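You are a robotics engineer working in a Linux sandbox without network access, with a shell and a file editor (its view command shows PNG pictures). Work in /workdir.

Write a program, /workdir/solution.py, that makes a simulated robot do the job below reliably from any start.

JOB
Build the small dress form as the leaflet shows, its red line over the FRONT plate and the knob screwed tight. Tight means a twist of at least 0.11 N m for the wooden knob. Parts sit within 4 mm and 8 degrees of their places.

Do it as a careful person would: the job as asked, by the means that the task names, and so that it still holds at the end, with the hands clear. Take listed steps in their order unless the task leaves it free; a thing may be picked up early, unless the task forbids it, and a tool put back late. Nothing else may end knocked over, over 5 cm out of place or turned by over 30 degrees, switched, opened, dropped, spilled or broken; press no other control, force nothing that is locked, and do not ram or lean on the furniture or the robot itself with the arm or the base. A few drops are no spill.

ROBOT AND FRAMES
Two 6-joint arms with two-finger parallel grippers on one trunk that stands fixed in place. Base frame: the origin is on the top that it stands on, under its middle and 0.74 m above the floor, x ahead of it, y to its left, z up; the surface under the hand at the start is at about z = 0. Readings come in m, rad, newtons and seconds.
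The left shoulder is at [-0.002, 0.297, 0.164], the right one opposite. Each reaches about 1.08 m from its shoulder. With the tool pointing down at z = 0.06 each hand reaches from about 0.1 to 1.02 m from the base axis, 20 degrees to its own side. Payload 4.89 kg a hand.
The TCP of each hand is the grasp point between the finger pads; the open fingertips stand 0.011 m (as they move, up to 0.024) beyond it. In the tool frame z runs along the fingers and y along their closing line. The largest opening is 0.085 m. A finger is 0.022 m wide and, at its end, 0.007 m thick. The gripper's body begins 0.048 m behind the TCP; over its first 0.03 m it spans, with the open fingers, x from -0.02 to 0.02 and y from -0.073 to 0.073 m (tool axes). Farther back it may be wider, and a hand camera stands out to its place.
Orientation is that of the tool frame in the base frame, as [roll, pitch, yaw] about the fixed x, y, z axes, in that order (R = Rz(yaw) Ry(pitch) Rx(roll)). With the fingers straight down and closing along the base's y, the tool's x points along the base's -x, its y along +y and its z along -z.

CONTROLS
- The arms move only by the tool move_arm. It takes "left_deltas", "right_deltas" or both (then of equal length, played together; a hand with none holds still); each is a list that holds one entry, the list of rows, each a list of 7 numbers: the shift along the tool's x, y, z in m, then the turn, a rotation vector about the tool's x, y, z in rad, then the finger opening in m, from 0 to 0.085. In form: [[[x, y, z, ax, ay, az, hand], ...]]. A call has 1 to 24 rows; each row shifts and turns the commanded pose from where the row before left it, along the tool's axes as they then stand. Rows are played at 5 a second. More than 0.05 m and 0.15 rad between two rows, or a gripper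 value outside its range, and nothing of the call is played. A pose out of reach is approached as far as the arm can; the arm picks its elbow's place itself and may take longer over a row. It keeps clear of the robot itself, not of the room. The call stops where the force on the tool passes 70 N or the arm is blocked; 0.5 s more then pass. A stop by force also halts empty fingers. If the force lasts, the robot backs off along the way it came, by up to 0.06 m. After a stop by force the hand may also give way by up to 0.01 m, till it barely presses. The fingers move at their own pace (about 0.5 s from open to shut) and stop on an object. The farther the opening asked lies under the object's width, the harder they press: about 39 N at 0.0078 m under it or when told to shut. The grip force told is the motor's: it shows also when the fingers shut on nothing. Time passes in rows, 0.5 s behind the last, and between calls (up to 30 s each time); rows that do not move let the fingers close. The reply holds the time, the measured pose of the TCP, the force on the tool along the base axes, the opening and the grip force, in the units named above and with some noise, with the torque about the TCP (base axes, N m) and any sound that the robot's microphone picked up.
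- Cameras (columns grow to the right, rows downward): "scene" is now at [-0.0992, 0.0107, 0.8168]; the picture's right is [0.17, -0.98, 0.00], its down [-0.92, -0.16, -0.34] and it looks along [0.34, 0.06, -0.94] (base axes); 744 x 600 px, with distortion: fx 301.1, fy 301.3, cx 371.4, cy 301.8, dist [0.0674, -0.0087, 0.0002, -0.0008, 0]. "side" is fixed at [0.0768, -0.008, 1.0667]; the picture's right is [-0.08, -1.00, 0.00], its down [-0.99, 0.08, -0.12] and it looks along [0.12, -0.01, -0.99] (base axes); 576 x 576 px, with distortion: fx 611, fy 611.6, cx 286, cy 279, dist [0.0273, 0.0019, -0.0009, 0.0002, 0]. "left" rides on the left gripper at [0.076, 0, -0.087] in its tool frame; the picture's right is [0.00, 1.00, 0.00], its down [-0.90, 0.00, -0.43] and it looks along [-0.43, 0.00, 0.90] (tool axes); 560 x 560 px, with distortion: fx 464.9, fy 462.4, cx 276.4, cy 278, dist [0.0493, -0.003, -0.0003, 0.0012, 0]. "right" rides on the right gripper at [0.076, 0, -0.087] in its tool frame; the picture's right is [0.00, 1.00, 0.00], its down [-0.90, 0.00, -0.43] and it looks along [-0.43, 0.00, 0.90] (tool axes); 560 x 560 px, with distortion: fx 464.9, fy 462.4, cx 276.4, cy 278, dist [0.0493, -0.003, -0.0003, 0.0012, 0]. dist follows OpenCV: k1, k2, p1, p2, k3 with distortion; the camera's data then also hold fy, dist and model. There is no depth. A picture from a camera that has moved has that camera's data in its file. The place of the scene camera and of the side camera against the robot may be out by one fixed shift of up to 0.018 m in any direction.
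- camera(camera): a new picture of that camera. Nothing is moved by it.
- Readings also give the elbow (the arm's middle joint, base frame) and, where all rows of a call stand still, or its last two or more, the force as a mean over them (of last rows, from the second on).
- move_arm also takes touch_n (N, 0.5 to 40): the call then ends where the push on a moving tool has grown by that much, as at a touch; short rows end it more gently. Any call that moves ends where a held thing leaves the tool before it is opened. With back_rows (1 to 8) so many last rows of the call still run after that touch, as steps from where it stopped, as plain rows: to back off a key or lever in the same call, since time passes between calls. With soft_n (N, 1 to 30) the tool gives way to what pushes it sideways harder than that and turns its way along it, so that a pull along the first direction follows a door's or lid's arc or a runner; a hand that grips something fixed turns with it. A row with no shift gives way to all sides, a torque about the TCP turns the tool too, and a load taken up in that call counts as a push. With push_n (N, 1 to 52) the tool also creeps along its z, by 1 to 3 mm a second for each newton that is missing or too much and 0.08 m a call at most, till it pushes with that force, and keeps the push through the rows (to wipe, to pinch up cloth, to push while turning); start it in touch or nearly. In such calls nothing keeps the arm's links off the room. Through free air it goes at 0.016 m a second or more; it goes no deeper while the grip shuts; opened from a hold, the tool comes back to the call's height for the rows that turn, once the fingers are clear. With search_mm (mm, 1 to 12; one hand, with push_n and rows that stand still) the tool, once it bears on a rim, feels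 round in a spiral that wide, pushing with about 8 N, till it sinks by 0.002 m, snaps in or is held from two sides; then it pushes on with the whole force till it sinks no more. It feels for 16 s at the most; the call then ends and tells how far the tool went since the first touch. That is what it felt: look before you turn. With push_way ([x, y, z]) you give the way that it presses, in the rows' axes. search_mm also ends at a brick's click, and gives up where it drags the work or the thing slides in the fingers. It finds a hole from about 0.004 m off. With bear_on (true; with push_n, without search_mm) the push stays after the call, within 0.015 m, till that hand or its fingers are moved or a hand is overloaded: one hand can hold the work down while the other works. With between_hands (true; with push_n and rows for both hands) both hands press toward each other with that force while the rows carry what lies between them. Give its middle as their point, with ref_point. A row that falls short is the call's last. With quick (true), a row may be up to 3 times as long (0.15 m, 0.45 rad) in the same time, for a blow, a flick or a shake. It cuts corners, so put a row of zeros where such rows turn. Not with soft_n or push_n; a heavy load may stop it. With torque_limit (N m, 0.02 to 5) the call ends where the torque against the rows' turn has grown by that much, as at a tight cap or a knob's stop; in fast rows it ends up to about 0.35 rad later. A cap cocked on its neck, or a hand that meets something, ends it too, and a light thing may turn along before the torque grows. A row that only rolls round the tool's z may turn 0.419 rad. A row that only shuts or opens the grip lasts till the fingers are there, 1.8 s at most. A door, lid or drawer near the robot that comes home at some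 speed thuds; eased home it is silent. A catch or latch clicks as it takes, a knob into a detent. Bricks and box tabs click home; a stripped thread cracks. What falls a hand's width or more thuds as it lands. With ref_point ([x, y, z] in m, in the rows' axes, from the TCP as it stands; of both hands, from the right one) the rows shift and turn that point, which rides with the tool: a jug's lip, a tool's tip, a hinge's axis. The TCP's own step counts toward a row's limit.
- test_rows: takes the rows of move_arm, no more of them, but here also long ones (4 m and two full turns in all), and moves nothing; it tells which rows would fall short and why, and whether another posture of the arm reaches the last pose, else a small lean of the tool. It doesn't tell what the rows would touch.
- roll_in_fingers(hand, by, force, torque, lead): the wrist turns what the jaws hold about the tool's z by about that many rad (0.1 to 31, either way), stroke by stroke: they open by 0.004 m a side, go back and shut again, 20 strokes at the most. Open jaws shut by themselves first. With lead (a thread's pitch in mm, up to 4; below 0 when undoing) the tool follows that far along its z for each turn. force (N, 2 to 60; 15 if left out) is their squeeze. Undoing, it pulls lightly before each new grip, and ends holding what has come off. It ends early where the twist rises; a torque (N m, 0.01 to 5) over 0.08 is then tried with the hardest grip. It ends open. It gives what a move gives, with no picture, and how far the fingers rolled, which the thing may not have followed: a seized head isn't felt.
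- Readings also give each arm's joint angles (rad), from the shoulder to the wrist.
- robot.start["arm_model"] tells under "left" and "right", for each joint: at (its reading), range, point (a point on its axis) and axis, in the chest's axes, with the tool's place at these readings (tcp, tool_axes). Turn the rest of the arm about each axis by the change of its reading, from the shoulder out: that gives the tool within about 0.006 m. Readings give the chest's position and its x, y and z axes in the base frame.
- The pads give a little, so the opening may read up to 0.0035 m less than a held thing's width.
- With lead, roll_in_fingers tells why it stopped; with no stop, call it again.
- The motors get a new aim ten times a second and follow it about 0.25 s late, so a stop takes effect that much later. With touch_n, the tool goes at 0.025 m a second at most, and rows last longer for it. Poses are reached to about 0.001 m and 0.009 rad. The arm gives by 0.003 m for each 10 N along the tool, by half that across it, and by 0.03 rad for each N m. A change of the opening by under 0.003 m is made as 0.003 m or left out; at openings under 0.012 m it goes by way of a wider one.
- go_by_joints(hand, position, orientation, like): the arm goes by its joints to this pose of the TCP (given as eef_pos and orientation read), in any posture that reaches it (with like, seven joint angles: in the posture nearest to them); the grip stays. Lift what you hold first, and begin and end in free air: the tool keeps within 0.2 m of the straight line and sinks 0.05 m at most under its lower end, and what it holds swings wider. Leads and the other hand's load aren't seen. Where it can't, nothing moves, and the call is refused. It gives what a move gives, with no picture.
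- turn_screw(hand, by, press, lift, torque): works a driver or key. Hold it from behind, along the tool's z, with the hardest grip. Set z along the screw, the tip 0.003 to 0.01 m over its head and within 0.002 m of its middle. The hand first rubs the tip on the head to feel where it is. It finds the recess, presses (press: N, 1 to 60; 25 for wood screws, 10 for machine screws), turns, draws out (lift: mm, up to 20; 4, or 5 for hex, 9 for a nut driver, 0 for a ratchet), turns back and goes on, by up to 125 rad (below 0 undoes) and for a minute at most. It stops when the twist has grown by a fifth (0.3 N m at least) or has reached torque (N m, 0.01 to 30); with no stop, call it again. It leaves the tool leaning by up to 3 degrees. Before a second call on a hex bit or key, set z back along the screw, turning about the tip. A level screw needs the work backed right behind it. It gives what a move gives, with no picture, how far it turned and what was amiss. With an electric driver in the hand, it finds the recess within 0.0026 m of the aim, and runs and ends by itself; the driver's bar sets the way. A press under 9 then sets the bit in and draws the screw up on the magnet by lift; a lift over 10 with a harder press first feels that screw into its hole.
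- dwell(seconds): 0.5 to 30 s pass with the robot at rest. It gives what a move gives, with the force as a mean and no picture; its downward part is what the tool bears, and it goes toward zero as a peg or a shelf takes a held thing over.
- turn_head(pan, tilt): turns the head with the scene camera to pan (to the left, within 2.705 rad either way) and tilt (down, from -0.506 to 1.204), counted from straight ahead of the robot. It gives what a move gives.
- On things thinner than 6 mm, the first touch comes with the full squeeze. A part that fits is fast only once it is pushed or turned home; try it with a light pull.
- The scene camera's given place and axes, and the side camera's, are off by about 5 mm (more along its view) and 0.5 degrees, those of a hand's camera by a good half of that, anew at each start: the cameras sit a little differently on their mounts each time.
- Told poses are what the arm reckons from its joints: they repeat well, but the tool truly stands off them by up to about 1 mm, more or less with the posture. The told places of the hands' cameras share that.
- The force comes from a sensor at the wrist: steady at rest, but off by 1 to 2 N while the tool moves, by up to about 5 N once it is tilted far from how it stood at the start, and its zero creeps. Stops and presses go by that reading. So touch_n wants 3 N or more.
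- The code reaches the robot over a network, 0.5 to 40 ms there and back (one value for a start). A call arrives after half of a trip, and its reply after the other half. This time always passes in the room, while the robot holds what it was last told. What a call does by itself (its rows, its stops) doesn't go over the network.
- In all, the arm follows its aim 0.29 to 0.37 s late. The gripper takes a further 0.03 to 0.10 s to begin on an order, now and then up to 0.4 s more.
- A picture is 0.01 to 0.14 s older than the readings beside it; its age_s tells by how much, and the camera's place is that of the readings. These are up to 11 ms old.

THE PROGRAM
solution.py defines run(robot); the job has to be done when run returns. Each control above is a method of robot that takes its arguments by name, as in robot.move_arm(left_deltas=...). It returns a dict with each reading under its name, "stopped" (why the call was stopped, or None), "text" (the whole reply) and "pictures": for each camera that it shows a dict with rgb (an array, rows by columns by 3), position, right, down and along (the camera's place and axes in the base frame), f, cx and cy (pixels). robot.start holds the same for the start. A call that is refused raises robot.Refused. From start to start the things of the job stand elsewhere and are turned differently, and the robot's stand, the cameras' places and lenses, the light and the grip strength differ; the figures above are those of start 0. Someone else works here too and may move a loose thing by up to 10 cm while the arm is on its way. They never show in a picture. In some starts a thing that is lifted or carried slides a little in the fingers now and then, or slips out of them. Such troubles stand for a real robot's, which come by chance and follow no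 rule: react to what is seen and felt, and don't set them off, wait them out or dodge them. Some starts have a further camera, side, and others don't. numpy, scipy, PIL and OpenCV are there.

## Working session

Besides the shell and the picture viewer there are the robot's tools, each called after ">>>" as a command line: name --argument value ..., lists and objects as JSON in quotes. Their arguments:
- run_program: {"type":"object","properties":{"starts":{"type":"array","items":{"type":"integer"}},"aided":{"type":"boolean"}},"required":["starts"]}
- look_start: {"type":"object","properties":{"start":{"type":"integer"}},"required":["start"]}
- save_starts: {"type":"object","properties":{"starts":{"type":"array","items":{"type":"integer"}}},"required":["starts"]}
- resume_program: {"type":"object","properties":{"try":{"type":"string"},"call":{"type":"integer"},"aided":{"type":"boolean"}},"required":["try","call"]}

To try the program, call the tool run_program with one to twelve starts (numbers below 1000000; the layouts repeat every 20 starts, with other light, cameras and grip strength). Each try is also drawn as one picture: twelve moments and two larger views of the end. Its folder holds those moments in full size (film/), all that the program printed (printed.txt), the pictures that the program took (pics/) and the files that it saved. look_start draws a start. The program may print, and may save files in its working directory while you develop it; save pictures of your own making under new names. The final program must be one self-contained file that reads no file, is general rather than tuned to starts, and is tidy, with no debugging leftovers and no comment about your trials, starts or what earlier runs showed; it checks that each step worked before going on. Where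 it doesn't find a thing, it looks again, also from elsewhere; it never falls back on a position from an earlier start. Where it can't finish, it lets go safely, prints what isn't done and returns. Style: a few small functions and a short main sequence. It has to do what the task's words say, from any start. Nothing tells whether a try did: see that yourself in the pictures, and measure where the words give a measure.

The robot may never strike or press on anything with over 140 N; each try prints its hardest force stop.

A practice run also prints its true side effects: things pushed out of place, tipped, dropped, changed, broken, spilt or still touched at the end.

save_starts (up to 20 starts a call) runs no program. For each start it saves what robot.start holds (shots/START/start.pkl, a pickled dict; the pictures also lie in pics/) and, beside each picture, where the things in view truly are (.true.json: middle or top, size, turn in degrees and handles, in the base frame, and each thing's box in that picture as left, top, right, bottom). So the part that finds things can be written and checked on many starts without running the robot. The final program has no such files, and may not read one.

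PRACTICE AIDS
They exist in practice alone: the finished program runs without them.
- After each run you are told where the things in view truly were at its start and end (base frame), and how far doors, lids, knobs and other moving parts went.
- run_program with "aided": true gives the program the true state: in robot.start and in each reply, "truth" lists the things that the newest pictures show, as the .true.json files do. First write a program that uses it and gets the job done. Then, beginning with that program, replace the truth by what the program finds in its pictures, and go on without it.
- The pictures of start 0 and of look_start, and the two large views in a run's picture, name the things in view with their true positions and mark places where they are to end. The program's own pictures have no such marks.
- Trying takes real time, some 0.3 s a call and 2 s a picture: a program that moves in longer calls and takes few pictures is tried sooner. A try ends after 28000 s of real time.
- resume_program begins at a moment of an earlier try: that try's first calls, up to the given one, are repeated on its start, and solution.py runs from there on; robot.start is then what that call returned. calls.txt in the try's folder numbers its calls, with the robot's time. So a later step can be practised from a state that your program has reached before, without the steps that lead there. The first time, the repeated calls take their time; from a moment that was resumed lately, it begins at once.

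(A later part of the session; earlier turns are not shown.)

View /workdir/pics/a.png

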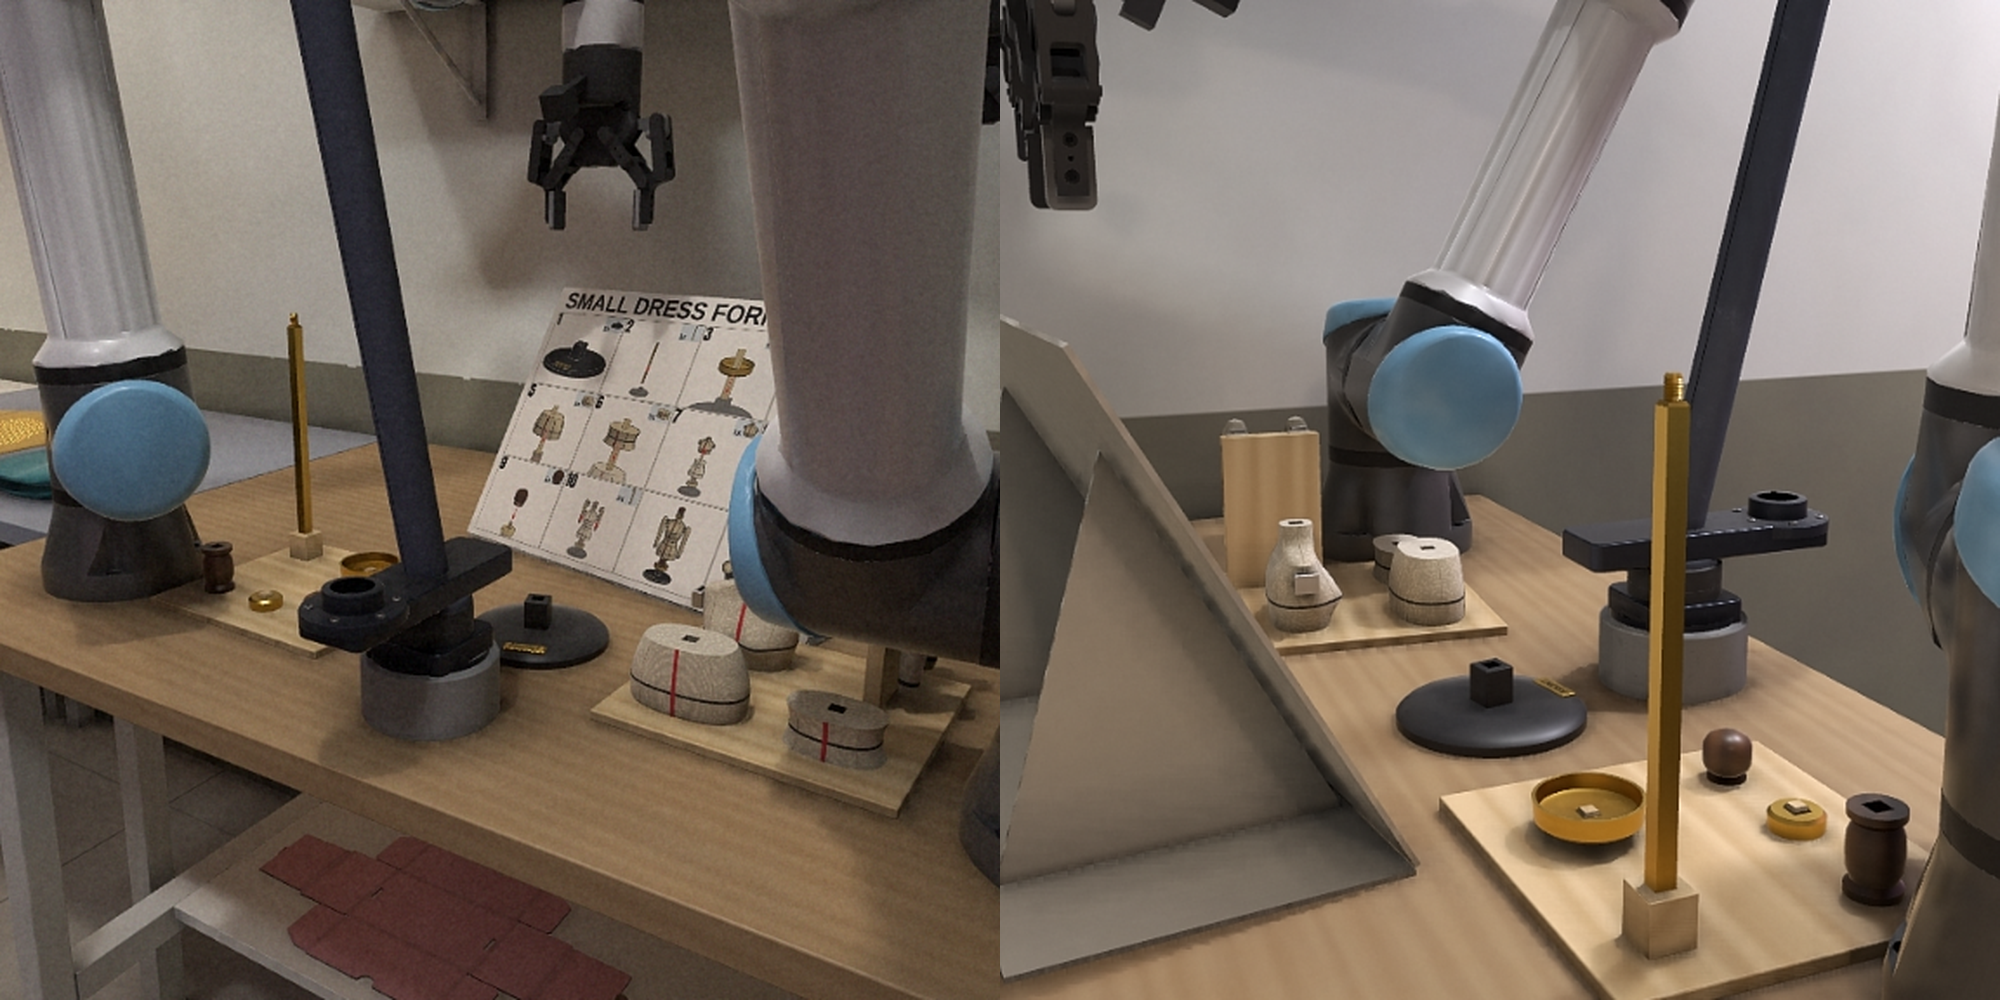

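View /workdir/pics/b.png

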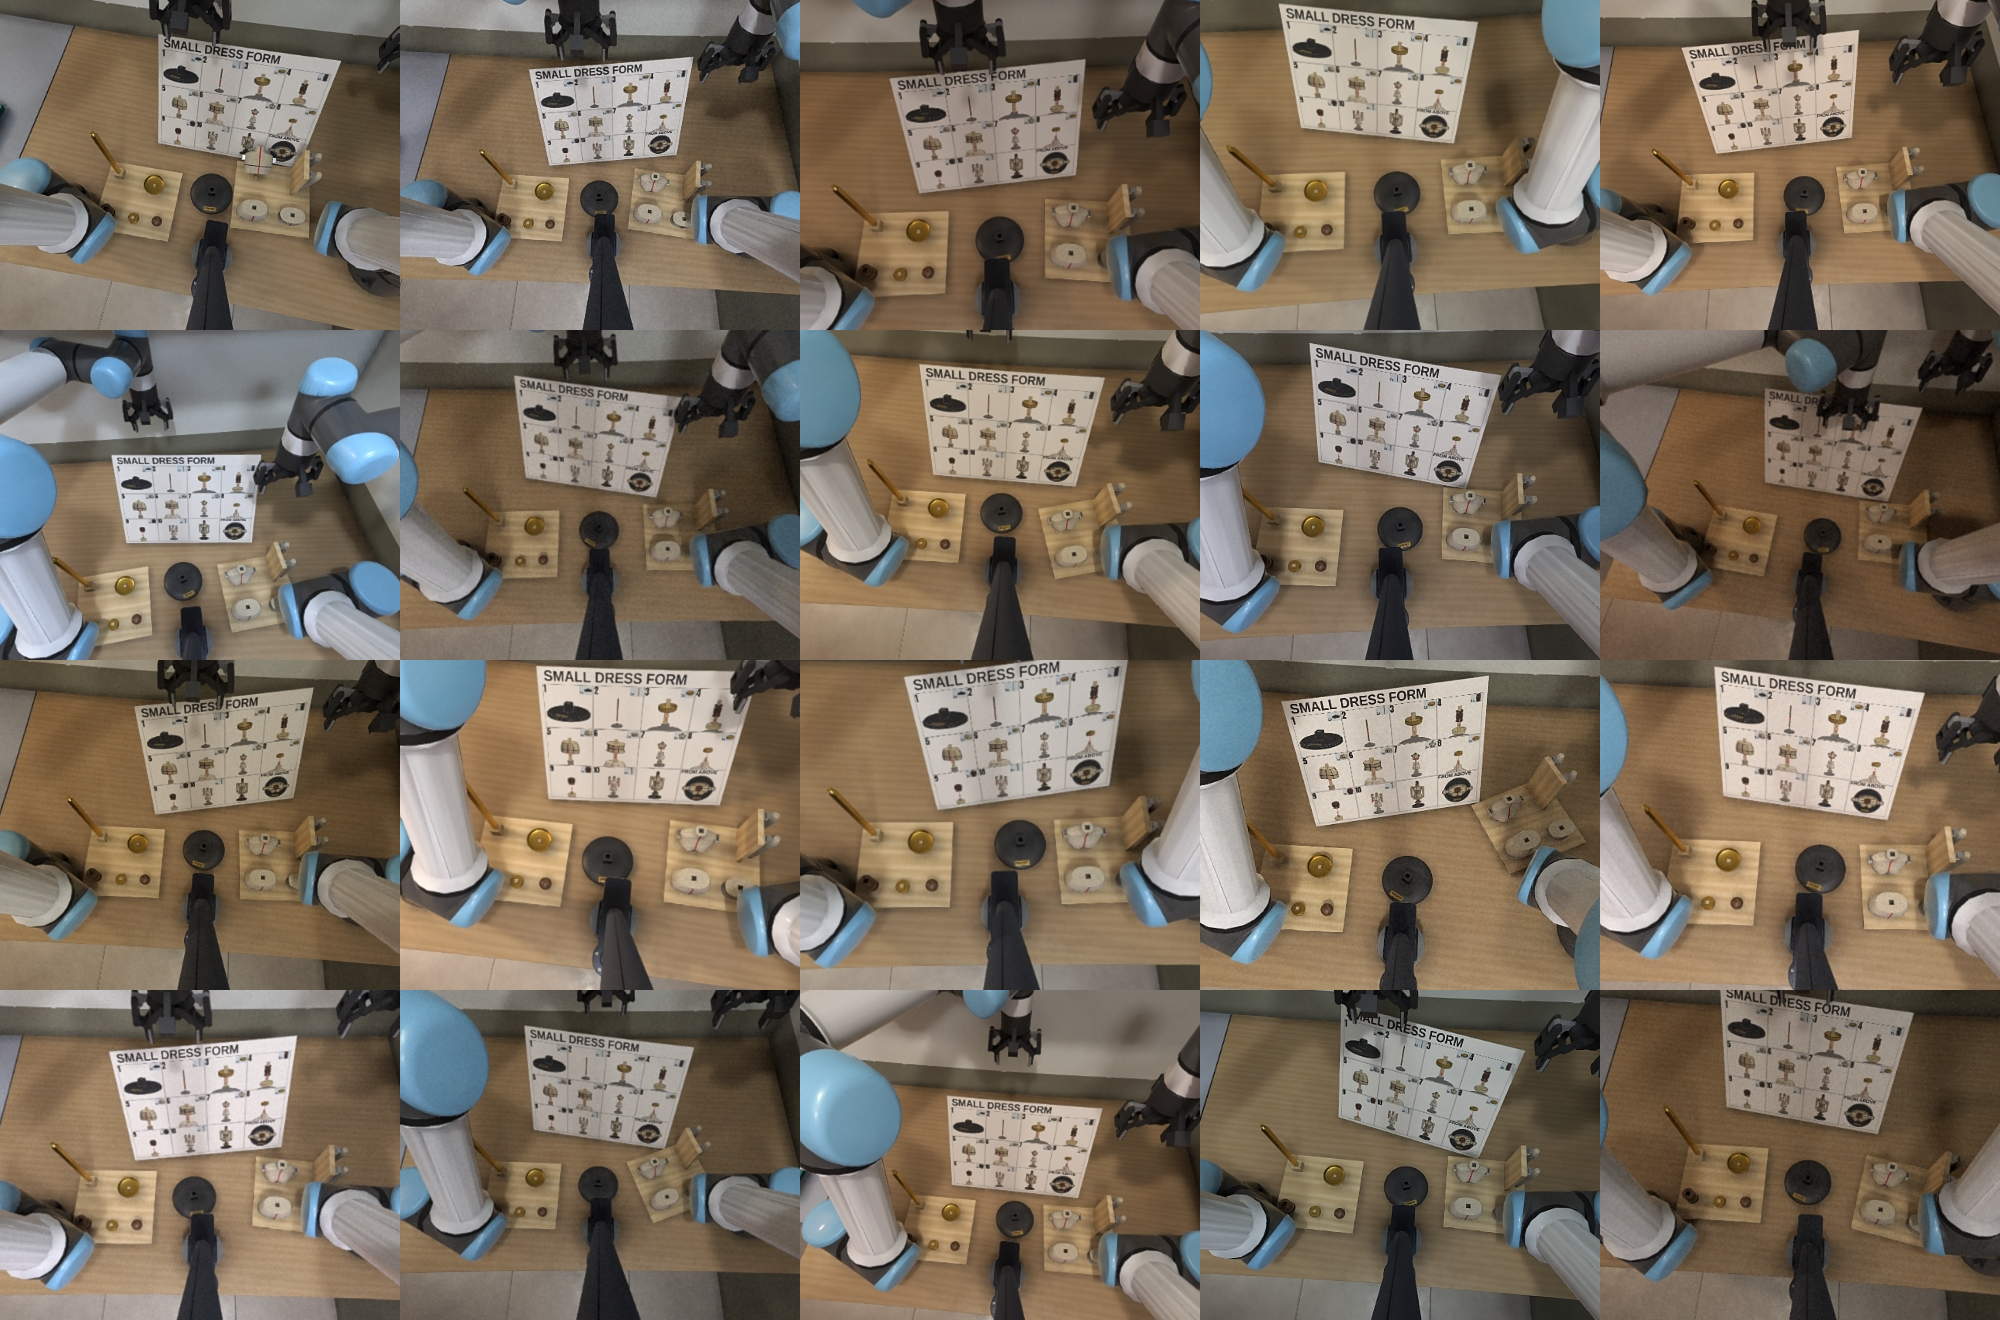

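```bash
mkdir -p /workdir/dev; cd /workdir/dev; cat > base0.py <<'EOF'
import numpy as np, time, pickle
from scipy.spatial.transform import Rotation as Rot
def Rz(a): return Rot.from_euler('z',a).as_matrix()
def Ry(a): return Rot.from_euler('y',a).as_matrix()
def Rx(a): return Rot.from_euler('x',a).as_matrix()
DOWN=np.diag([-1.,1,-1])
class B:
    def __init__(s,robot):
        s.r=robot; s.last=robot.start; s.grip={h:0.085 for h in('left','right')}
    def pose(s,h):
        return np.array(s.last[h+'_eef_pos']),Rot.from_euler('xyz',s.last[h+'_orientation']).as_matrix()
    def rows(s,h,p,R,step=0.04,turn=0.12,frm=None):
        p0,R0=frm or s.pose(h); p=np.array(p,float)
        rv=Rot.from_matrix(R0.T@R).as_rotvec()
        n=max(1,int(np.ceil(max(np.linalg.norm(p-p0)/step,np.linalg.norm(rv)/turn))))
        out=[]
        for i in range(n):
            Ri=R0@Rot.from_rotvec(rv*i/n).as_matrix()
            out.append([*map(float,Ri.T@(p-p0)/n),*map(float,rv/n),s.grip[h]])
        return out
    def move(s,h,p,R,step=0.04,turn=0.12,**kw):
        rows=s.rows(h,p,R,step,turn)
        for i in range(0,len(rows),24):
            t=time.time()
            s.last=s.r.move_arm(**{h+'_deltas':[rows[i:i+24]]},**kw)
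            if s.last['stopped']: break
        q,Q=s.pose(h)
        print(h,'move',np.round(p,3),'err',np.round(q-p,4),round(Rot.from_matrix(Q.T@R).magnitude(),3),s.last['stopped'],s.last[h+'_joint angles'],list(s.last.get('pictures',{})))
        return s.last
    def snap(s,c,name=None):
        r=s.r.camera(camera=c); p=r['pictures'][c]
        if name: pickle.dump(p,open(name+'.pkl','wb'))
        return p
EOF
cat > e1.py <<'EOF'
def run(robot):
    b=B(robot)
    print(robot.start.keys())
    R=Ry(-0.5)@DOWN
    r=b.move('left',[0.27,0.1,0.3],R); print(r['text'])
    r=robot.camera(camera='left'); print(r.keys()); print(r['text'])
    for y,z,x in [(0.1,0.24,0.3),(-0.1,0.24,0.3),(-0.1,0.16,0.26),(0.1,0.16,0.26)]:
        b.move('left',[x,y,z],R); b.snap('left')
    b.snap('side'); b.snap('scene')
    p,R0=b.pose('left')
    rows=b.rows('left',[0.069,0.293,0.1],DOWN,step=1,turn=1)
    r=robot.test_rows(left_deltas=[rows]); print(r.keys()); print(r['text'])
    rows=b.rows('right',[0.069,0.293,0.1],Rz(1.57)@DOWN,step=1,turn=3)
    r=robot.test_rows(right_deltas=[rows]); print(r['text'])
EOF
cat base0.py e1.py > ../solution.py
```

```text
(no output)
```

>>> run_program --starts '[15]' --aided true

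```text
start 15: the program ran to its end; ended at 8 s after 14 calls; force stops 0; side effects: none; picture: runs/002_start15/film.png
truly, at the start (base frame, m): iron foot middle [0.143, 0.024, 0.019], turned -80.0 degrees; square pole middle [0.181, 0.303, 0.131], turned -90.0 degrees; pin dish middle [0.163, 0.2, 0.021], turned -90.0 degrees; wooden column middle [0.069, 0.303, 0.029], turned -90.0 degrees; hip piece middle [0.11, -0.187, 0.033], turned -96.0 degrees; waist piece middle [0.097, -0.29, 0.022], turned -96.0 degrees; bust piece middle [0.204, -0.201, 0.046], turned -96.0 degrees; neck plate middle [0.063, 0.235, 0.013], turned -90.0 degrees; arm middle [0.174, -0.322, 0.083], turned -96.0 degrees; arm middle [0.225, -0.328, 0.083], turned -96.0 degrees; wooden knob middle [0.063, 0.169, 0.022], turned -90.0 degrees; dress form leaflet middle [0.368, -0.006, 0.133], turned -84.0 degrees; body parts board middle [0.154, -0.244, 0.067], turned -96.0 degrees
truly, at the end (base frame, m): iron foot middle [0.143, 0.024, 0.019], turned -80.0 degrees; square pole middle [0.181, 0.303, 0.131], turned -90.0 degrees; pin dish middle [0.163, 0.2, 0.021], turned -90.0 degrees; wooden column middle [0.069, 0.303, 0.029], turned -90.0 degrees; hip piece middle [0.11, -0.187, 0.033], turned -96.0 degrees; waist piece middle [0.097, -0.29, 0.022], turned -96.0 degrees; bust piece middle [0.204, -0.201, 0.046], turned -96.0 degrees; neck plate middle [0.063, 0.235, 0.013], turned -90.0 degrees; arm middle [0.174, -0.322, 0.083], turned -96.0 degrees; arm middle [0.225, -0.328, 0.083], turned -96.0 degrees; wooden knob middle [0.063, 0.169, 0.022], turned -90.0 degrees; dress form leaflet middle [0.368, -0.006, 0.133], turned -84.0 degrees; stand parts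 board middle [0.118, 0.235, 0.017], turned -90.0 degrees; body parts board middle [0.154, -0.244, 0.067], turned -96.0 degrees
dict_keys(['stopped', 'text', 'time', 'left_eef_pos', 'left_orientation', 'left_force', 'left_moment', 'left_finger_gap', 'left_grasp_force', 'left_joint angles', 'left_elbow', 'right_eef_pos', 'right_orientation', 'right_force', 'right_moment', 'right_finger_gap', 'right_grasp_force', 'right_joint angles', 'right_elbow', 'chest position', 'chest axes', 'head pan, tilt', 'truth', 'pictures', 'arm_model'])
left move [0.27 0.1  0.3 ] err [-0.0001  0.      0.0003] 0.005 None [0.869, -0.426, 0.0, 2.182, 2.1, 1.944, 0.801] []
time: 1.8
left_eef_pos: [0.2699, 0.1, 0.3003]
left_orientation: [-3.138, 0.501, 3.14]
left_force: [-0.1, -0.3, 0.2]
left_moment: [0.04, 0.01, 0.03]
left_finger_gap: 0.0853
left_grasp_force: 0.1
left_joint angles: [0.869, -0.426, 0.0, 2.182, 2.1, 1.944, 0.801]
left_elbow: [-0.059, 0.55, 0.5511]
right_eef_pos: [0.3637, -0.3053, 0.3588]
right_orientation: [3.14, 0.002, 3.142]
right_force: [-0.1, 0.0, 0.1]
right_moment: [0.01, -0.01, 0.0]
right_finger_gap: 0.0853
right_grasp_force: 0.0
right_joint angles: [-0.066, -0.469, 0.0, 1.894, 1.424, 1.569, -0.066]
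right_elbow: [-0.1319, -0.4001, 0.5432]
left joints allow a turn about the tool's z of: [3.84, -2.094]
chest position: [-0.0001, 0.0001, 0.1643]
chest axes: [[1.0, 0.0, 0.0], [0.0, 1.0, 0.0], [0.0, 0.0, 1.0]]
head pan, tilt: [0.014, 1.208]
dict_keys(['stopped', 'text', 'taken', 'truth', 'pictures'])
taken
left move [0.3  0.1  0.24] err [0.0002 0.0001 0.    ] 0.01 None [0.805, -0.332, 0.0, 2.29, 2.311, 1.929, 0.744] []
left move [ 0.3  -0.1   0.24] err [-0.0008 -0.0004  0.0005] 0.004 None [1.084, 0.145, 0.0, 1.834, 2.225, 2.007, 1.031] []
left move [ 0.26 -0.1   0.16] err [ 0.0006 -0.0002  0.    ] 0.008 None [1.155, 0.222, 0.0, 1.972, 2.416, 2.032, 1.105] []
left move [0.26 0.1  0.16] err [ 0.0002  0.0004 -0.0013] 0.011 None [0.888, -0.255, 0.0, 2.477, 2.562, 1.944, 0.819] []
dict_keys(['stopped', 'text', 'left hand would fall short', 'truth', 'pictures'])
left hand would fall short: row 1 (row 1: the arm would meet the robot's body; short by 0.091 m and 0.175 rad; no clear posture reaches the last pose from here)
right hand would fall short: row 1 (row 1: the arm would meet the other arm; short by 0.314 m and 0.698 rad; no clear posture reaches the last pose from here)
```

```bash
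cd /workdir; ls -R runs/002_start15; cat runs/002_start15/calls.txt; cat > dev/mont.py <<'EOF'
import sys
from PIL import Image
def mont(files,out,cols=3,size=None):
    ims=[Image.open(f).convert('RGB') if isinstance(f,str) else f for f in files]
    w=size or max(i.width for i in ims); h=size or max(i.height for i in ims)
    W=Image.new('RGB',(cols*w,-(-len(ims)//cols)*h))
    for j,im in enumerate(ims):
        if size: im=im.resize((size,int(size*im.height/im.width)),Image.LANCZOS)
        W.paste(im,((j%cols)*w,(j//cols)*h))
    W.save(out)
if __name__=='__main__':
    mont(sys.argv[4:],sys.argv[1],int(sys.argv[2]),int(sys.argv[3]) or None)
EOF
python3 -c "
import sys,glob; sys.path.insert(0,'dev')
from mont import *
f=sorted(glob.glob('runs/002_start15/pics/*left.png'))
print(f)
ims=[Image.open(x).convert('RGB').rotate(180) for x in f[-4:]]
mont([ims[0],ims[1],ims[3],ims[2]],'pics/a.png',2,900)
"
```

```text
runs/002_start15:
calls.txt
film
film.png
pics
printed.txt
solution.py

runs/002_start15/film:
00_0s.png
01_0s.png
02_6s.png
03_6s.png
04_6s.png
05_6s.png
06_8s.png
07_8s.png
08_8s.png
09_8s.png
10_8s.png
11_8s.png

runs/002_start15/pics:
000_left.json
000_left.png
000_right.json
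000_right.png
000_scene.json
000_scene.png
000_side.json
000_side.png
002_left.json
002_left.png
004_left.json
004_left.png
006_left.json
006_left.png
009_left.json
009_left.png
011_left.json
011_left.png
012_side.json
012_side.png
013_scene.json
013_scene.png
1 1.8 s move_arm
2 1.8 s camera
3 2.9 s move_arm
4 2.9 s camera
5 4.8 s move_arm
6 4.8 s camera
7 6.1 s move_arm
8 6.2 s camera
9 8.1 s move_arm
10 8.1 s camera
11 8.1 s camera
12 8.2 s camera
13 8.3 s test_rows
14 8.3 s test_rows
['runs/002_start15/pics/000_left.png', 'runs/002_start15/pics/002_left.png', 'runs/002_start15/pics/004_left.png', 'runs/002_start15/pics/006_left.png', 'runs/002_start15/pics/009_left.png', 'runs/002_start15/pics/011_left.png']
```

View /workdir/pics/a.png

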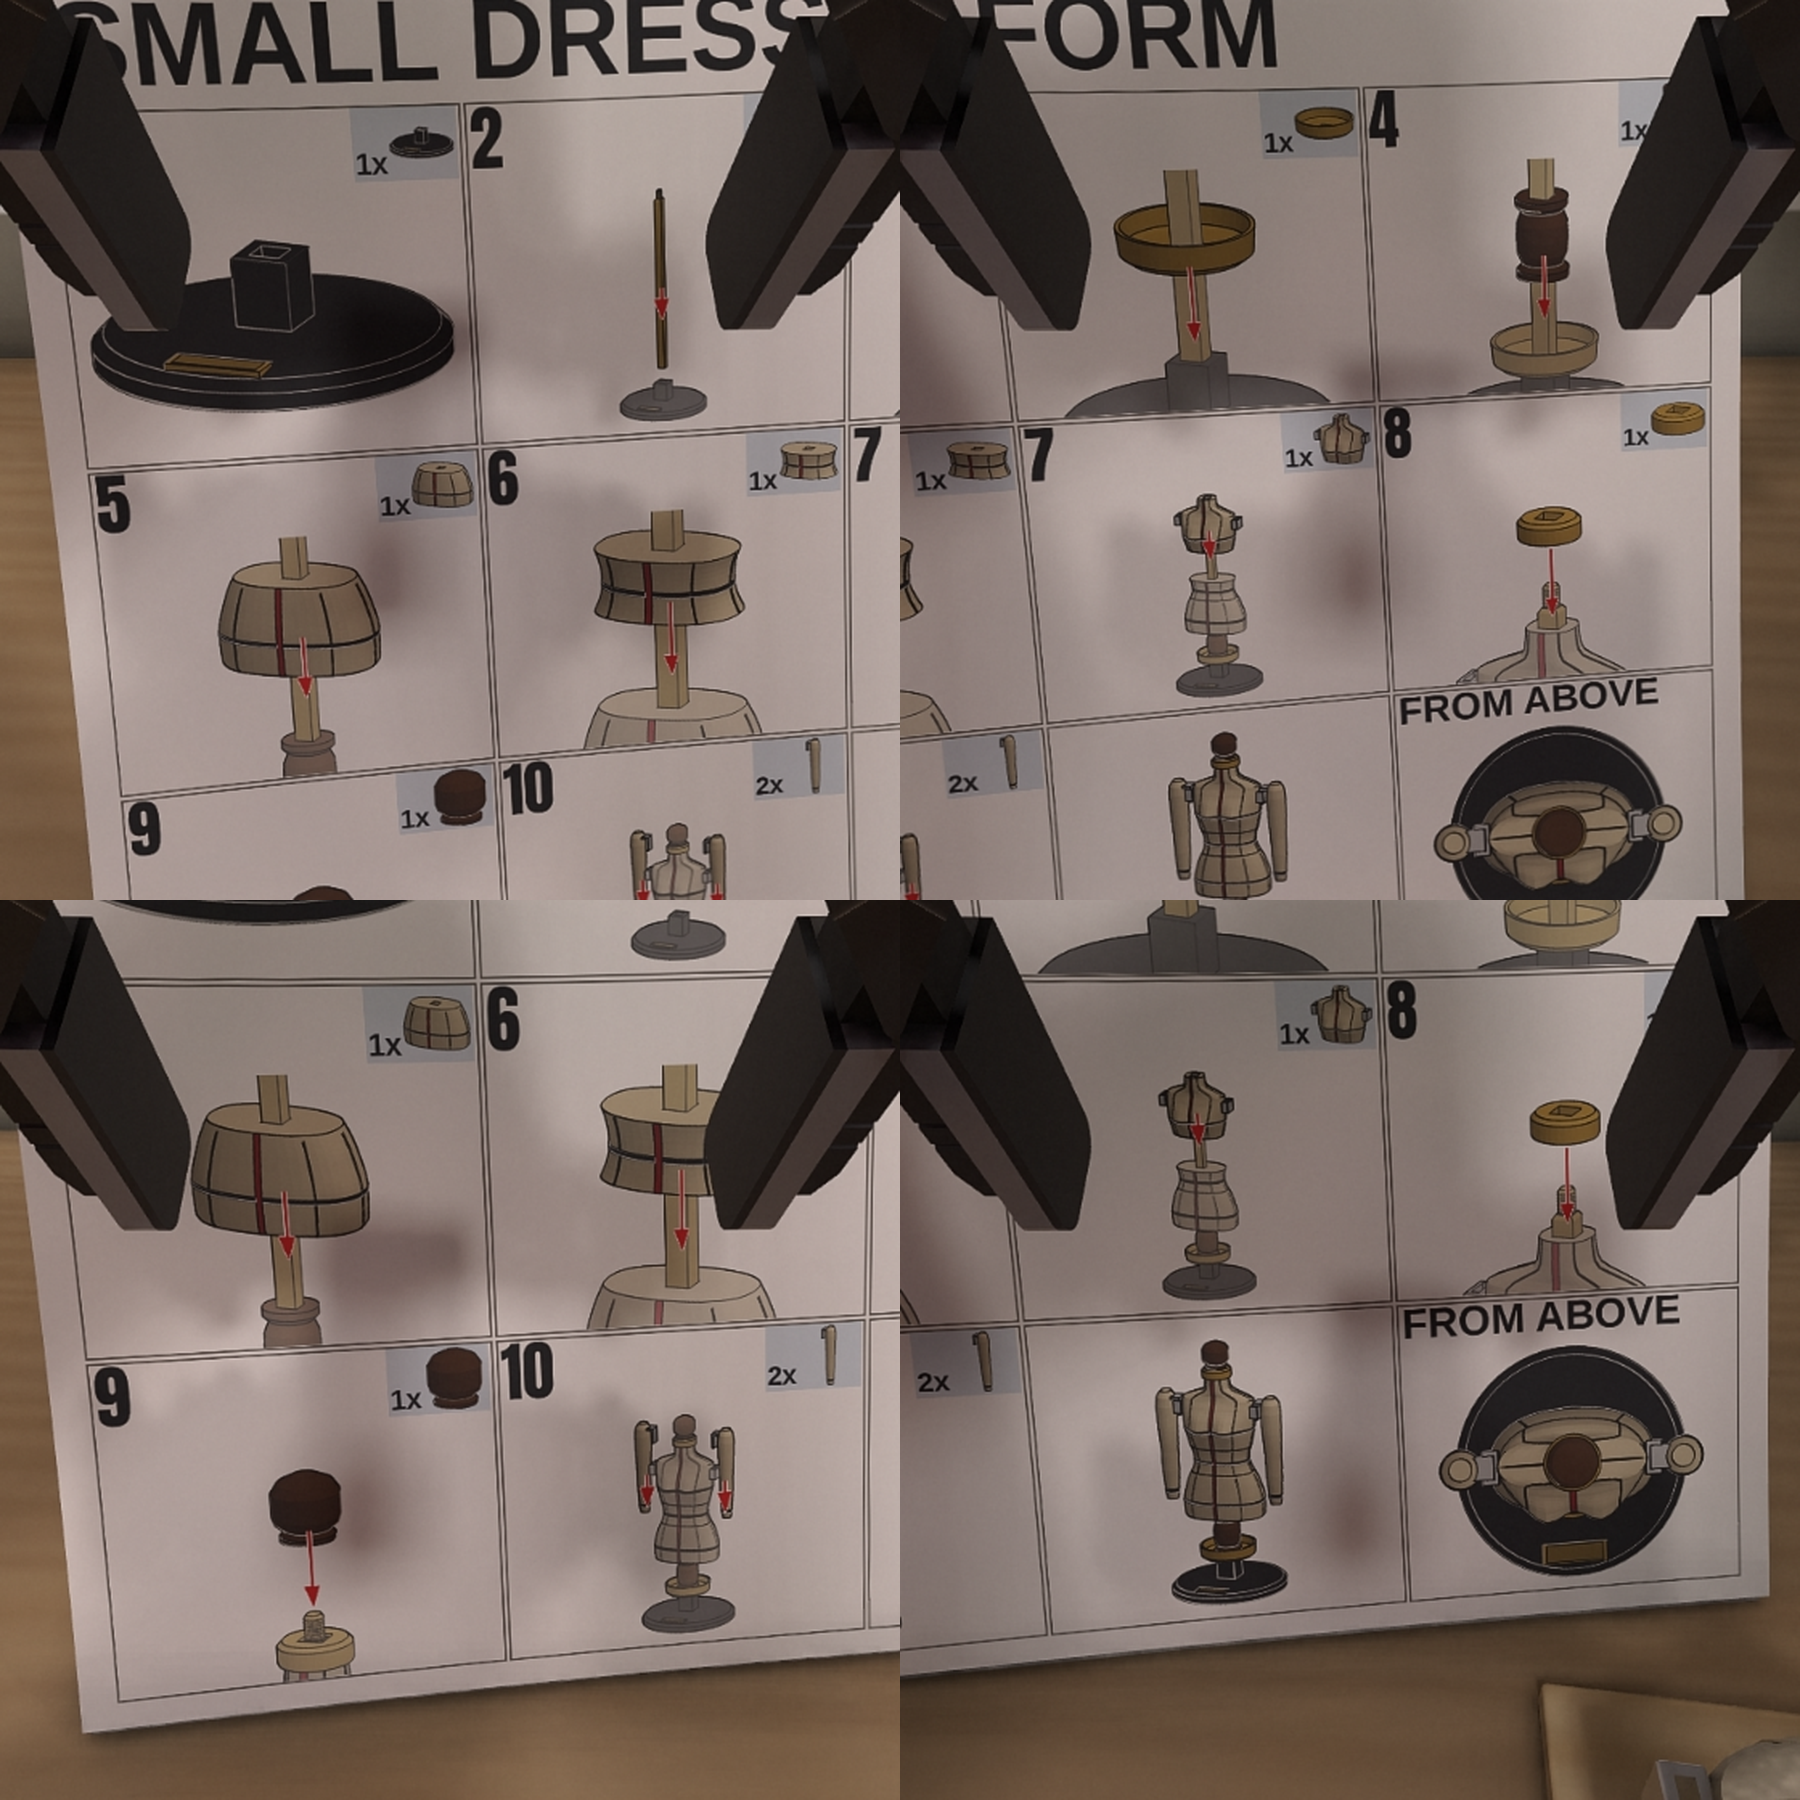

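```bash
cd /workdir/dev; cat > kin0.py <<'EOF'
MIR=np.diag([1.,-1,1])
def fk0(hand,q):
    q0,q1,q3,q4,q5,q6=q
    R0=Rz(q0); S=np.array([0.06,-0.42,0.164])+R0@[0,0.138,0]
    E=S+R0@Ry(q1)@[0,-0.131,0.425]
    W1=E+R0@Ry(q1+q3)@[0,0,0.392]
    R3=R0@Ry(q1+q3-q4); W3=W1+R3@[0.1,0.127,0]
    R=R3@Rx(np.pi/2-q5)@Rz(-q6)@DOWN
    p=W3+0.242*R[:,2]
    return (MIR@p,MIR@R@MIR) if hand=='left' else (p,R)
EOF
cat > t.py <<'EOF'
exec(open('base0.py').read()); exec(open('kin0.py').read())
for i in range(0,20,2):
    s=pickle.load(open(f'../shots/{i}/start.pkl','rb'))
    for h in('left','right'):
        q=np.delete(s['arm_model'][h]['at'],2)
        p,R=fk0(h,q)
        print(i,h,np.round(q,2),np.round(p-s[h+'_eef_pos'],4),np.round(Rot.from_matrix(R.T@Rot.from_euler('xyz',s[h+'_orientation']).as_matrix()).as_rotvec(),4), s['arm_model'][h]['point'][0])
    for c in ('left','right','scene'):
        p=s['pictures'][c]; print('   ',c,p['rgb'].shape,p['f'],p['cx'],p['cy'],p['dist'], np.round(Rot.from_euler('xyz',s[c+'_orientation']).as_matrix().T@(p['position']-s[c+'_eef_pos']),4) if c!='scene' else p['position'])
EOF
python3 t.py
cat > e2.py <<'EOF'
def run(robot):
    b=B(robot)
    for pan,tilt in [(0,0.3),(-1.2,0.5),(1.2,0.5),(-2.5,0.7),(2.5,0.7),(0,0.7)]:
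        r=robot.turn_head(pan=pan,tilt=tilt); b.snap('scene')
    b.snap('side')
EOF
cat base0.py e2.py > ../solution.py
```

```text
0 left [ 0.47 -0.18  1.71  1.54  1.57  0.47] [ 0.0002 -0.0001  0.0003] [ 0.0005  0.0002 -0.0007] [0.06, 0.42, 0.0]
0 right [-0.16 -0.29  2.03  1.74  1.57 -0.16] [-0.0001 -0.0002 -0.    ] [-0.0002 -0.0001 -0.0007] [0.06, -0.42, 0.0]
    left (560, 560, 3) 464.9 276.4 278.0 [ 0.0493 -0.003  -0.0003  0.0012  0.    ] [ 0.0762 -0.0007 -0.087 ]
    right (560, 560, 3) 464.9 276.4 278.0 [ 0.0493 -0.003  -0.0003  0.0012  0.    ] [ 0.0755 -0.0003 -0.0867]
    scene (600, 744, 3) 301.1 371.4 301.8 [ 0.0674 -0.0087  0.0002 -0.0008  0.    ] [-0.0992  0.0107  0.8168]
2 left [ 0.58 -0.04  1.65  1.61  1.57  0.58] [ 0.     -0.0002 -0.    ] [-0.0006 -0.0008 -0.0012] [0.06, 0.42, 0.0]
2 right [ 0.12 -0.61  2.19  1.57  1.57  0.12] [-0.     -0.0001 -0.0001] [-0.0007 -0.0007 -0.0009] [0.06, -0.42, 0.0]
    left (560, 560, 3) 464.9 276.4 278.0 [ 0.0493 -0.003  -0.0003  0.0012  0.    ] [ 0.0769 -0.0007 -0.087 ]
    right (560, 560, 3) 464.9 276.4 278.0 [ 0.0493 -0.003  -0.0003  0.0012  0.    ] [ 0.0757 -0.001  -0.087 ]
    scene (600, 744, 3) 331.3 371.4 301.8 [ 0.0674 -0.0087  0.0002 -0.0008  0.    ] [-0.0898 -0.0028  0.8229]
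4 left [0.66 0.06 1.59 1.65 1.57 0.66] [ 0.0001 -0.0002  0.0002] [ 0.0003 -0.0007 -0.0006] [0.06, 0.42, 0.0]
4 right [ 0.11 -0.61  2.04  1.43  1.57  0.11] [-0.0002 -0.0004  0.0002] [-0.0006  0.0003 -0.0007] [0.06, -0.42, 0.0]
    left (560, 560, 3) 464.9 276.4 278.0 [ 0.0493 -0.003  -0.0003  0.0012  0.    ] [ 0.076  -0.001  -0.0872]
    right (560, 560, 3) 464.9 276.4 278.0 [ 0.0493 -0.003  -0.0003  0.0012  0.    ] [ 0.0753 -0.0005 -0.087 ]
    scene (600, 744, 3) 287.3 371.4 301.8 [ 0.0674 -0.0087  0.0002 -0.0008  0.    ] [-0.1    -0.0029  0.8157]
6 left [0.53 0.17 1.57 1.74 1.57 0.53] [-0.     -0.0002 -0.0003] [ 0.0009 -0.0005  0.0009] [0.06, 0.42, 0.0]
6 right [ 0.18 -0.54  2.13  1.59  1.57  0.17] [-0.0002  0.     -0.    ] [-0.001  -0.0005 -0.0004] [0.06, -0.42, 0.0]
    left (560, 560, 3) 464.9 276.4 278.0 [ 0.0493 -0.003  -0.0003  0.0012  0.    ] [ 0.0768  0.0004 -0.0868]
    right (560, 560, 3) 464.9 276.4 278.0 [ 0.0493 -0.003  -0.0003  0.0012  0.    ] [ 0.0774 -0.0001 -0.0866]
    scene (600, 744, 3) 280.4 371.4 301.8 [ 0.0674 -0.0087  0.0002 -0.0008  0.    ] [-0.0961 -0.0018  0.8182]
8 left [0.57 0.45 1.11 1.56 1.57 0.57] [-0.0002 -0.0004  0.0001] [ 0.0001 -0.0003 -0.0015] [0.06, 0.42, 0.0]
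8 right [ 0.07 -0.66  2.07  1.42  1.57  0.07] [-0.0001  0.      0.0001] [ 0.0007 -0.0008  0.0009] [0.06, -0.42, 0.0]
    left (560, 560, 3) 464.9 276.4 278.0 [ 0.0493 -0.003  -0.0003  0.0012  0.    ] [ 0.0767 -0.0004 -0.0869]
    right (560, 560, 3) 464.9 276.4 278.0 [ 0.0493 -0.003  -0.0003  0.0012  0.    ] [ 0.0753  0.0008 -0.0872]
    scene (600, 744, 3) 317.1 371.4 301.8 [ 0.0674 -0.0087  0.0002 -0.0008  0.    ] [-0.0991 -0.0026  0.8163]
10 left [ 0.59 -0.02  1.65  1.63  1.57  0.59] [ 0.     -0.0001 -0.0001] [-0.0006 -0.0003 -0.0001] [0.06, 0.42, 0.0]
10 right [-0.03 -0.44  2.06  1.62  1.57 -0.03] [-0.0002 -0.0002 -0.    ] [-0.0006 -0.0003 -0.0005] [0.06, -0.42, 0.0]
    left (560, 560, 3) 464.9 276.4 278.0 [ 0.0493 -0.003  -0.0003  0.0012  0.    ] [ 0.076  -0.0008 -0.0871]
    right (560, 560, 3) 464.9 276.4 278.0 [ 0.0493 -0.003  -0.0003  0.0012  0.    ] [ 0.0752  0.0003 -0.0871]
    scene (600, 744, 3) 296.7 371.4 301.8 [ 0.0674 -0.0087  0.0002 -0.0008  0.    ] [-0.0986  0.004   0.8167]
12 left [0.62 0.02 1.6  1.62 1.57 0.62] [-0.0001  0.0003  0.0002] [-0.0012 -0.0009 -0.0011] [0.06, 0.42, 0.0]
12 right [0.25 0.33 1.37 1.7  1.57 0.25] [ 0.0002 -0.      0.0001] [0.0006 0.     0.0009] [0.06, -0.42, 0.0]
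    left (560, 560, 3) 464.9 276.4 278.0 [ 0.0493 -0.003  -0.0003  0.0012  0.    ] [ 0.0753  0.0006 -0.0874]
    right (560, 560, 3) 464.9 276.4 278.0 [ 0.0493 -0.003  -0.0003  0.0012  0.    ] [ 0.0755  0.0012 -0.0871]
    scene (600, 744, 3) 362.1 371.4 301.8 [ 0.0674 -0.0087  0.0002 -0.0008  0.    ] [-0.1008 -0.001   0.8152]
14 left [0.39 0.24 1.41 1.65 1.57 0.39] [ 0.0001 -0.0003 -0.0001] [-0.0011  0.0004 -0.0002] [0.06, 0.42, 0.0]
14 right [ 0.07 -0.66  2.16  1.5   1.57  0.07] [-0.0002 -0.0001  0.0001] [ 0.0005 -0.0001  0.0001] [0.06, -0.42, 0.0]
    left (560, 560, 3) 464.9 276.4 278.0 [ 0.0493 -0.003  -0.0003  0.0012  0.    ] [ 0.0755  0.0001 -0.087 ]
    right (560, 560, 3) 464.9 276.4 278.0 [ 0.0493 -0.003  -0.0003  0.0012  0.    ] [ 0.0763  0.0009 -0.0871]
    scene (600, 744, 3) 354.7 371.4 301.8 [ 0.0674 -0.0087  0.0002 -0.0008  0.    ] [-0.0948  0.0028  0.8191]
16 left [0.51 0.4  1.39 1.78 1.57 0.51] [-0.     -0.0004  0.    ] [ 0.0013  0.0012 -0.0009] [0.06, 0.42, 0.0]
16 right [ 0.01 -0.41  1.85  1.45  1.57  0.01] [-0.     -0.0002 -0.0001] [ 0.0007 -0.      0.0006] [0.06, -0.42, 0.0]
    left (560, 560, 3) 464.9 276.4 278.0 [ 0.0493 -0.003  -0.0003  0.0012  0.    ] [ 0.076   0.0007 -0.0867]
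    right (560, 560, 3) 464.9 276.4 278.0 [ 0.0493 -0.003  -0.0003  0.0012  0.    ] [ 0.0772  0.0007 -0.0868]
    scene (600, 744, 3) 281.8 371.4 301.8 [ 0.0674 -0.0087  0.0002 -0.0008  0.    ] [-9.870e-02 -2.000e-04  8.165e-01]
18 left [ 0.54 -0.09  1.67  1.58  1.57  0.54] [ 0.0001 -0.0001 -0.0001] [ 0.0008 -0.0003  0.0011] [0.06, 0.42, 0.0]
18 right [ 0.07 -0.63  1.97  1.33  1.57  0.07] [-0.0002 -0.0001  0.    ] [ 0.0004  0.0001 -0.0006] [0.06, -0.42, 0.0]
    left (560, 560, 3) 464.9 276.4 278.0 [ 0.0493 -0.003  -0.0003  0.0012  0.    ] [ 0.0771 -0.0001 -0.0868]
    right (560, 560, 3) 464.9 276.4 278.0 [ 0.0493 -0.003  -0.0003  0.0012  0.    ] [ 0.077  -0.001  -0.0868]
    scene (600, 744, 3) 309.9 371.4 301.8 [ 0.0674 -0.0087  0.0002 -0.0008  0.    ] [-0.0992  0.0041  0.8163]
```

>>> run_program --starts '[15]'

```text
start 15: the program ran to its end; ended at 17 s after 13 calls; force stops 0; side effects: none; picture: runs/003_start15/film.png
truly, at the start (base frame, m): iron foot middle [0.143, 0.024, 0.019], turned -80.0 degrees; square pole middle [0.181, 0.303, 0.131], turned -90.0 degrees; pin dish middle [0.163, 0.2, 0.021], turned -90.0 degrees; wooden column middle [0.069, 0.303, 0.029], turned -90.0 degrees; hip piece middle [0.11, -0.187, 0.033], turned -96.0 degrees; waist piece middle [0.097, -0.29, 0.022], turned -96.0 degrees; bust piece middle [0.204, -0.201, 0.046], turned -96.0 degrees; neck plate middle [0.063, 0.235, 0.013], turned -90.0 degrees; arm middle [0.174, -0.322, 0.083], turned -96.0 degrees; arm middle [0.225, -0.328, 0.083], turned -96.0 degrees; wooden knob middle [0.063, 0.169, 0.022], turned -90.0 degrees; dress form leaflet middle [0.368, -0.006, 0.133], turned -84.0 degrees; body parts board middle [0.154, -0.244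, 0.067], turned -96.0 degrees
truly, at the end (base frame, m): iron foot middle [0.143, 0.024, 0.019], turned -80.0 degrees; square pole middle [0.181, 0.303, 0.131], turned -90.0 degrees; pin dish middle [0.163, 0.2, 0.021], turned -90.0 degrees; wooden column middle [0.069, 0.303, 0.029], turned -90.0 degrees; hip piece middle [0.11, -0.187, 0.033], turned -96.0 degrees; waist piece middle [0.097, -0.29, 0.022], turned -96.0 degrees; bust piece middle [0.204, -0.201, 0.046], turned -96.0 degrees; neck plate middle [0.063, 0.235, 0.013], turned -90.0 degrees; arm middle [0.174, -0.322, 0.083], turned -96.0 degrees; arm middle [0.225, -0.328, 0.083], turned -96.0 degrees; wooden knob middle [0.063, 0.169, 0.022], turned -90.0 degrees; dress form leaflet middle [0.368, -0.006, 0.133], turned -84.0 degrees; body parts board middle [0.154, -0.244, 0.067], turned -96.0 degrees
```

```bash
cd /workdir; python3 dev/mont.py pics/a.png 3 640 $(ls runs/003_start15/pics/*scene.png | tail -6)
```

```text
(no output)
```

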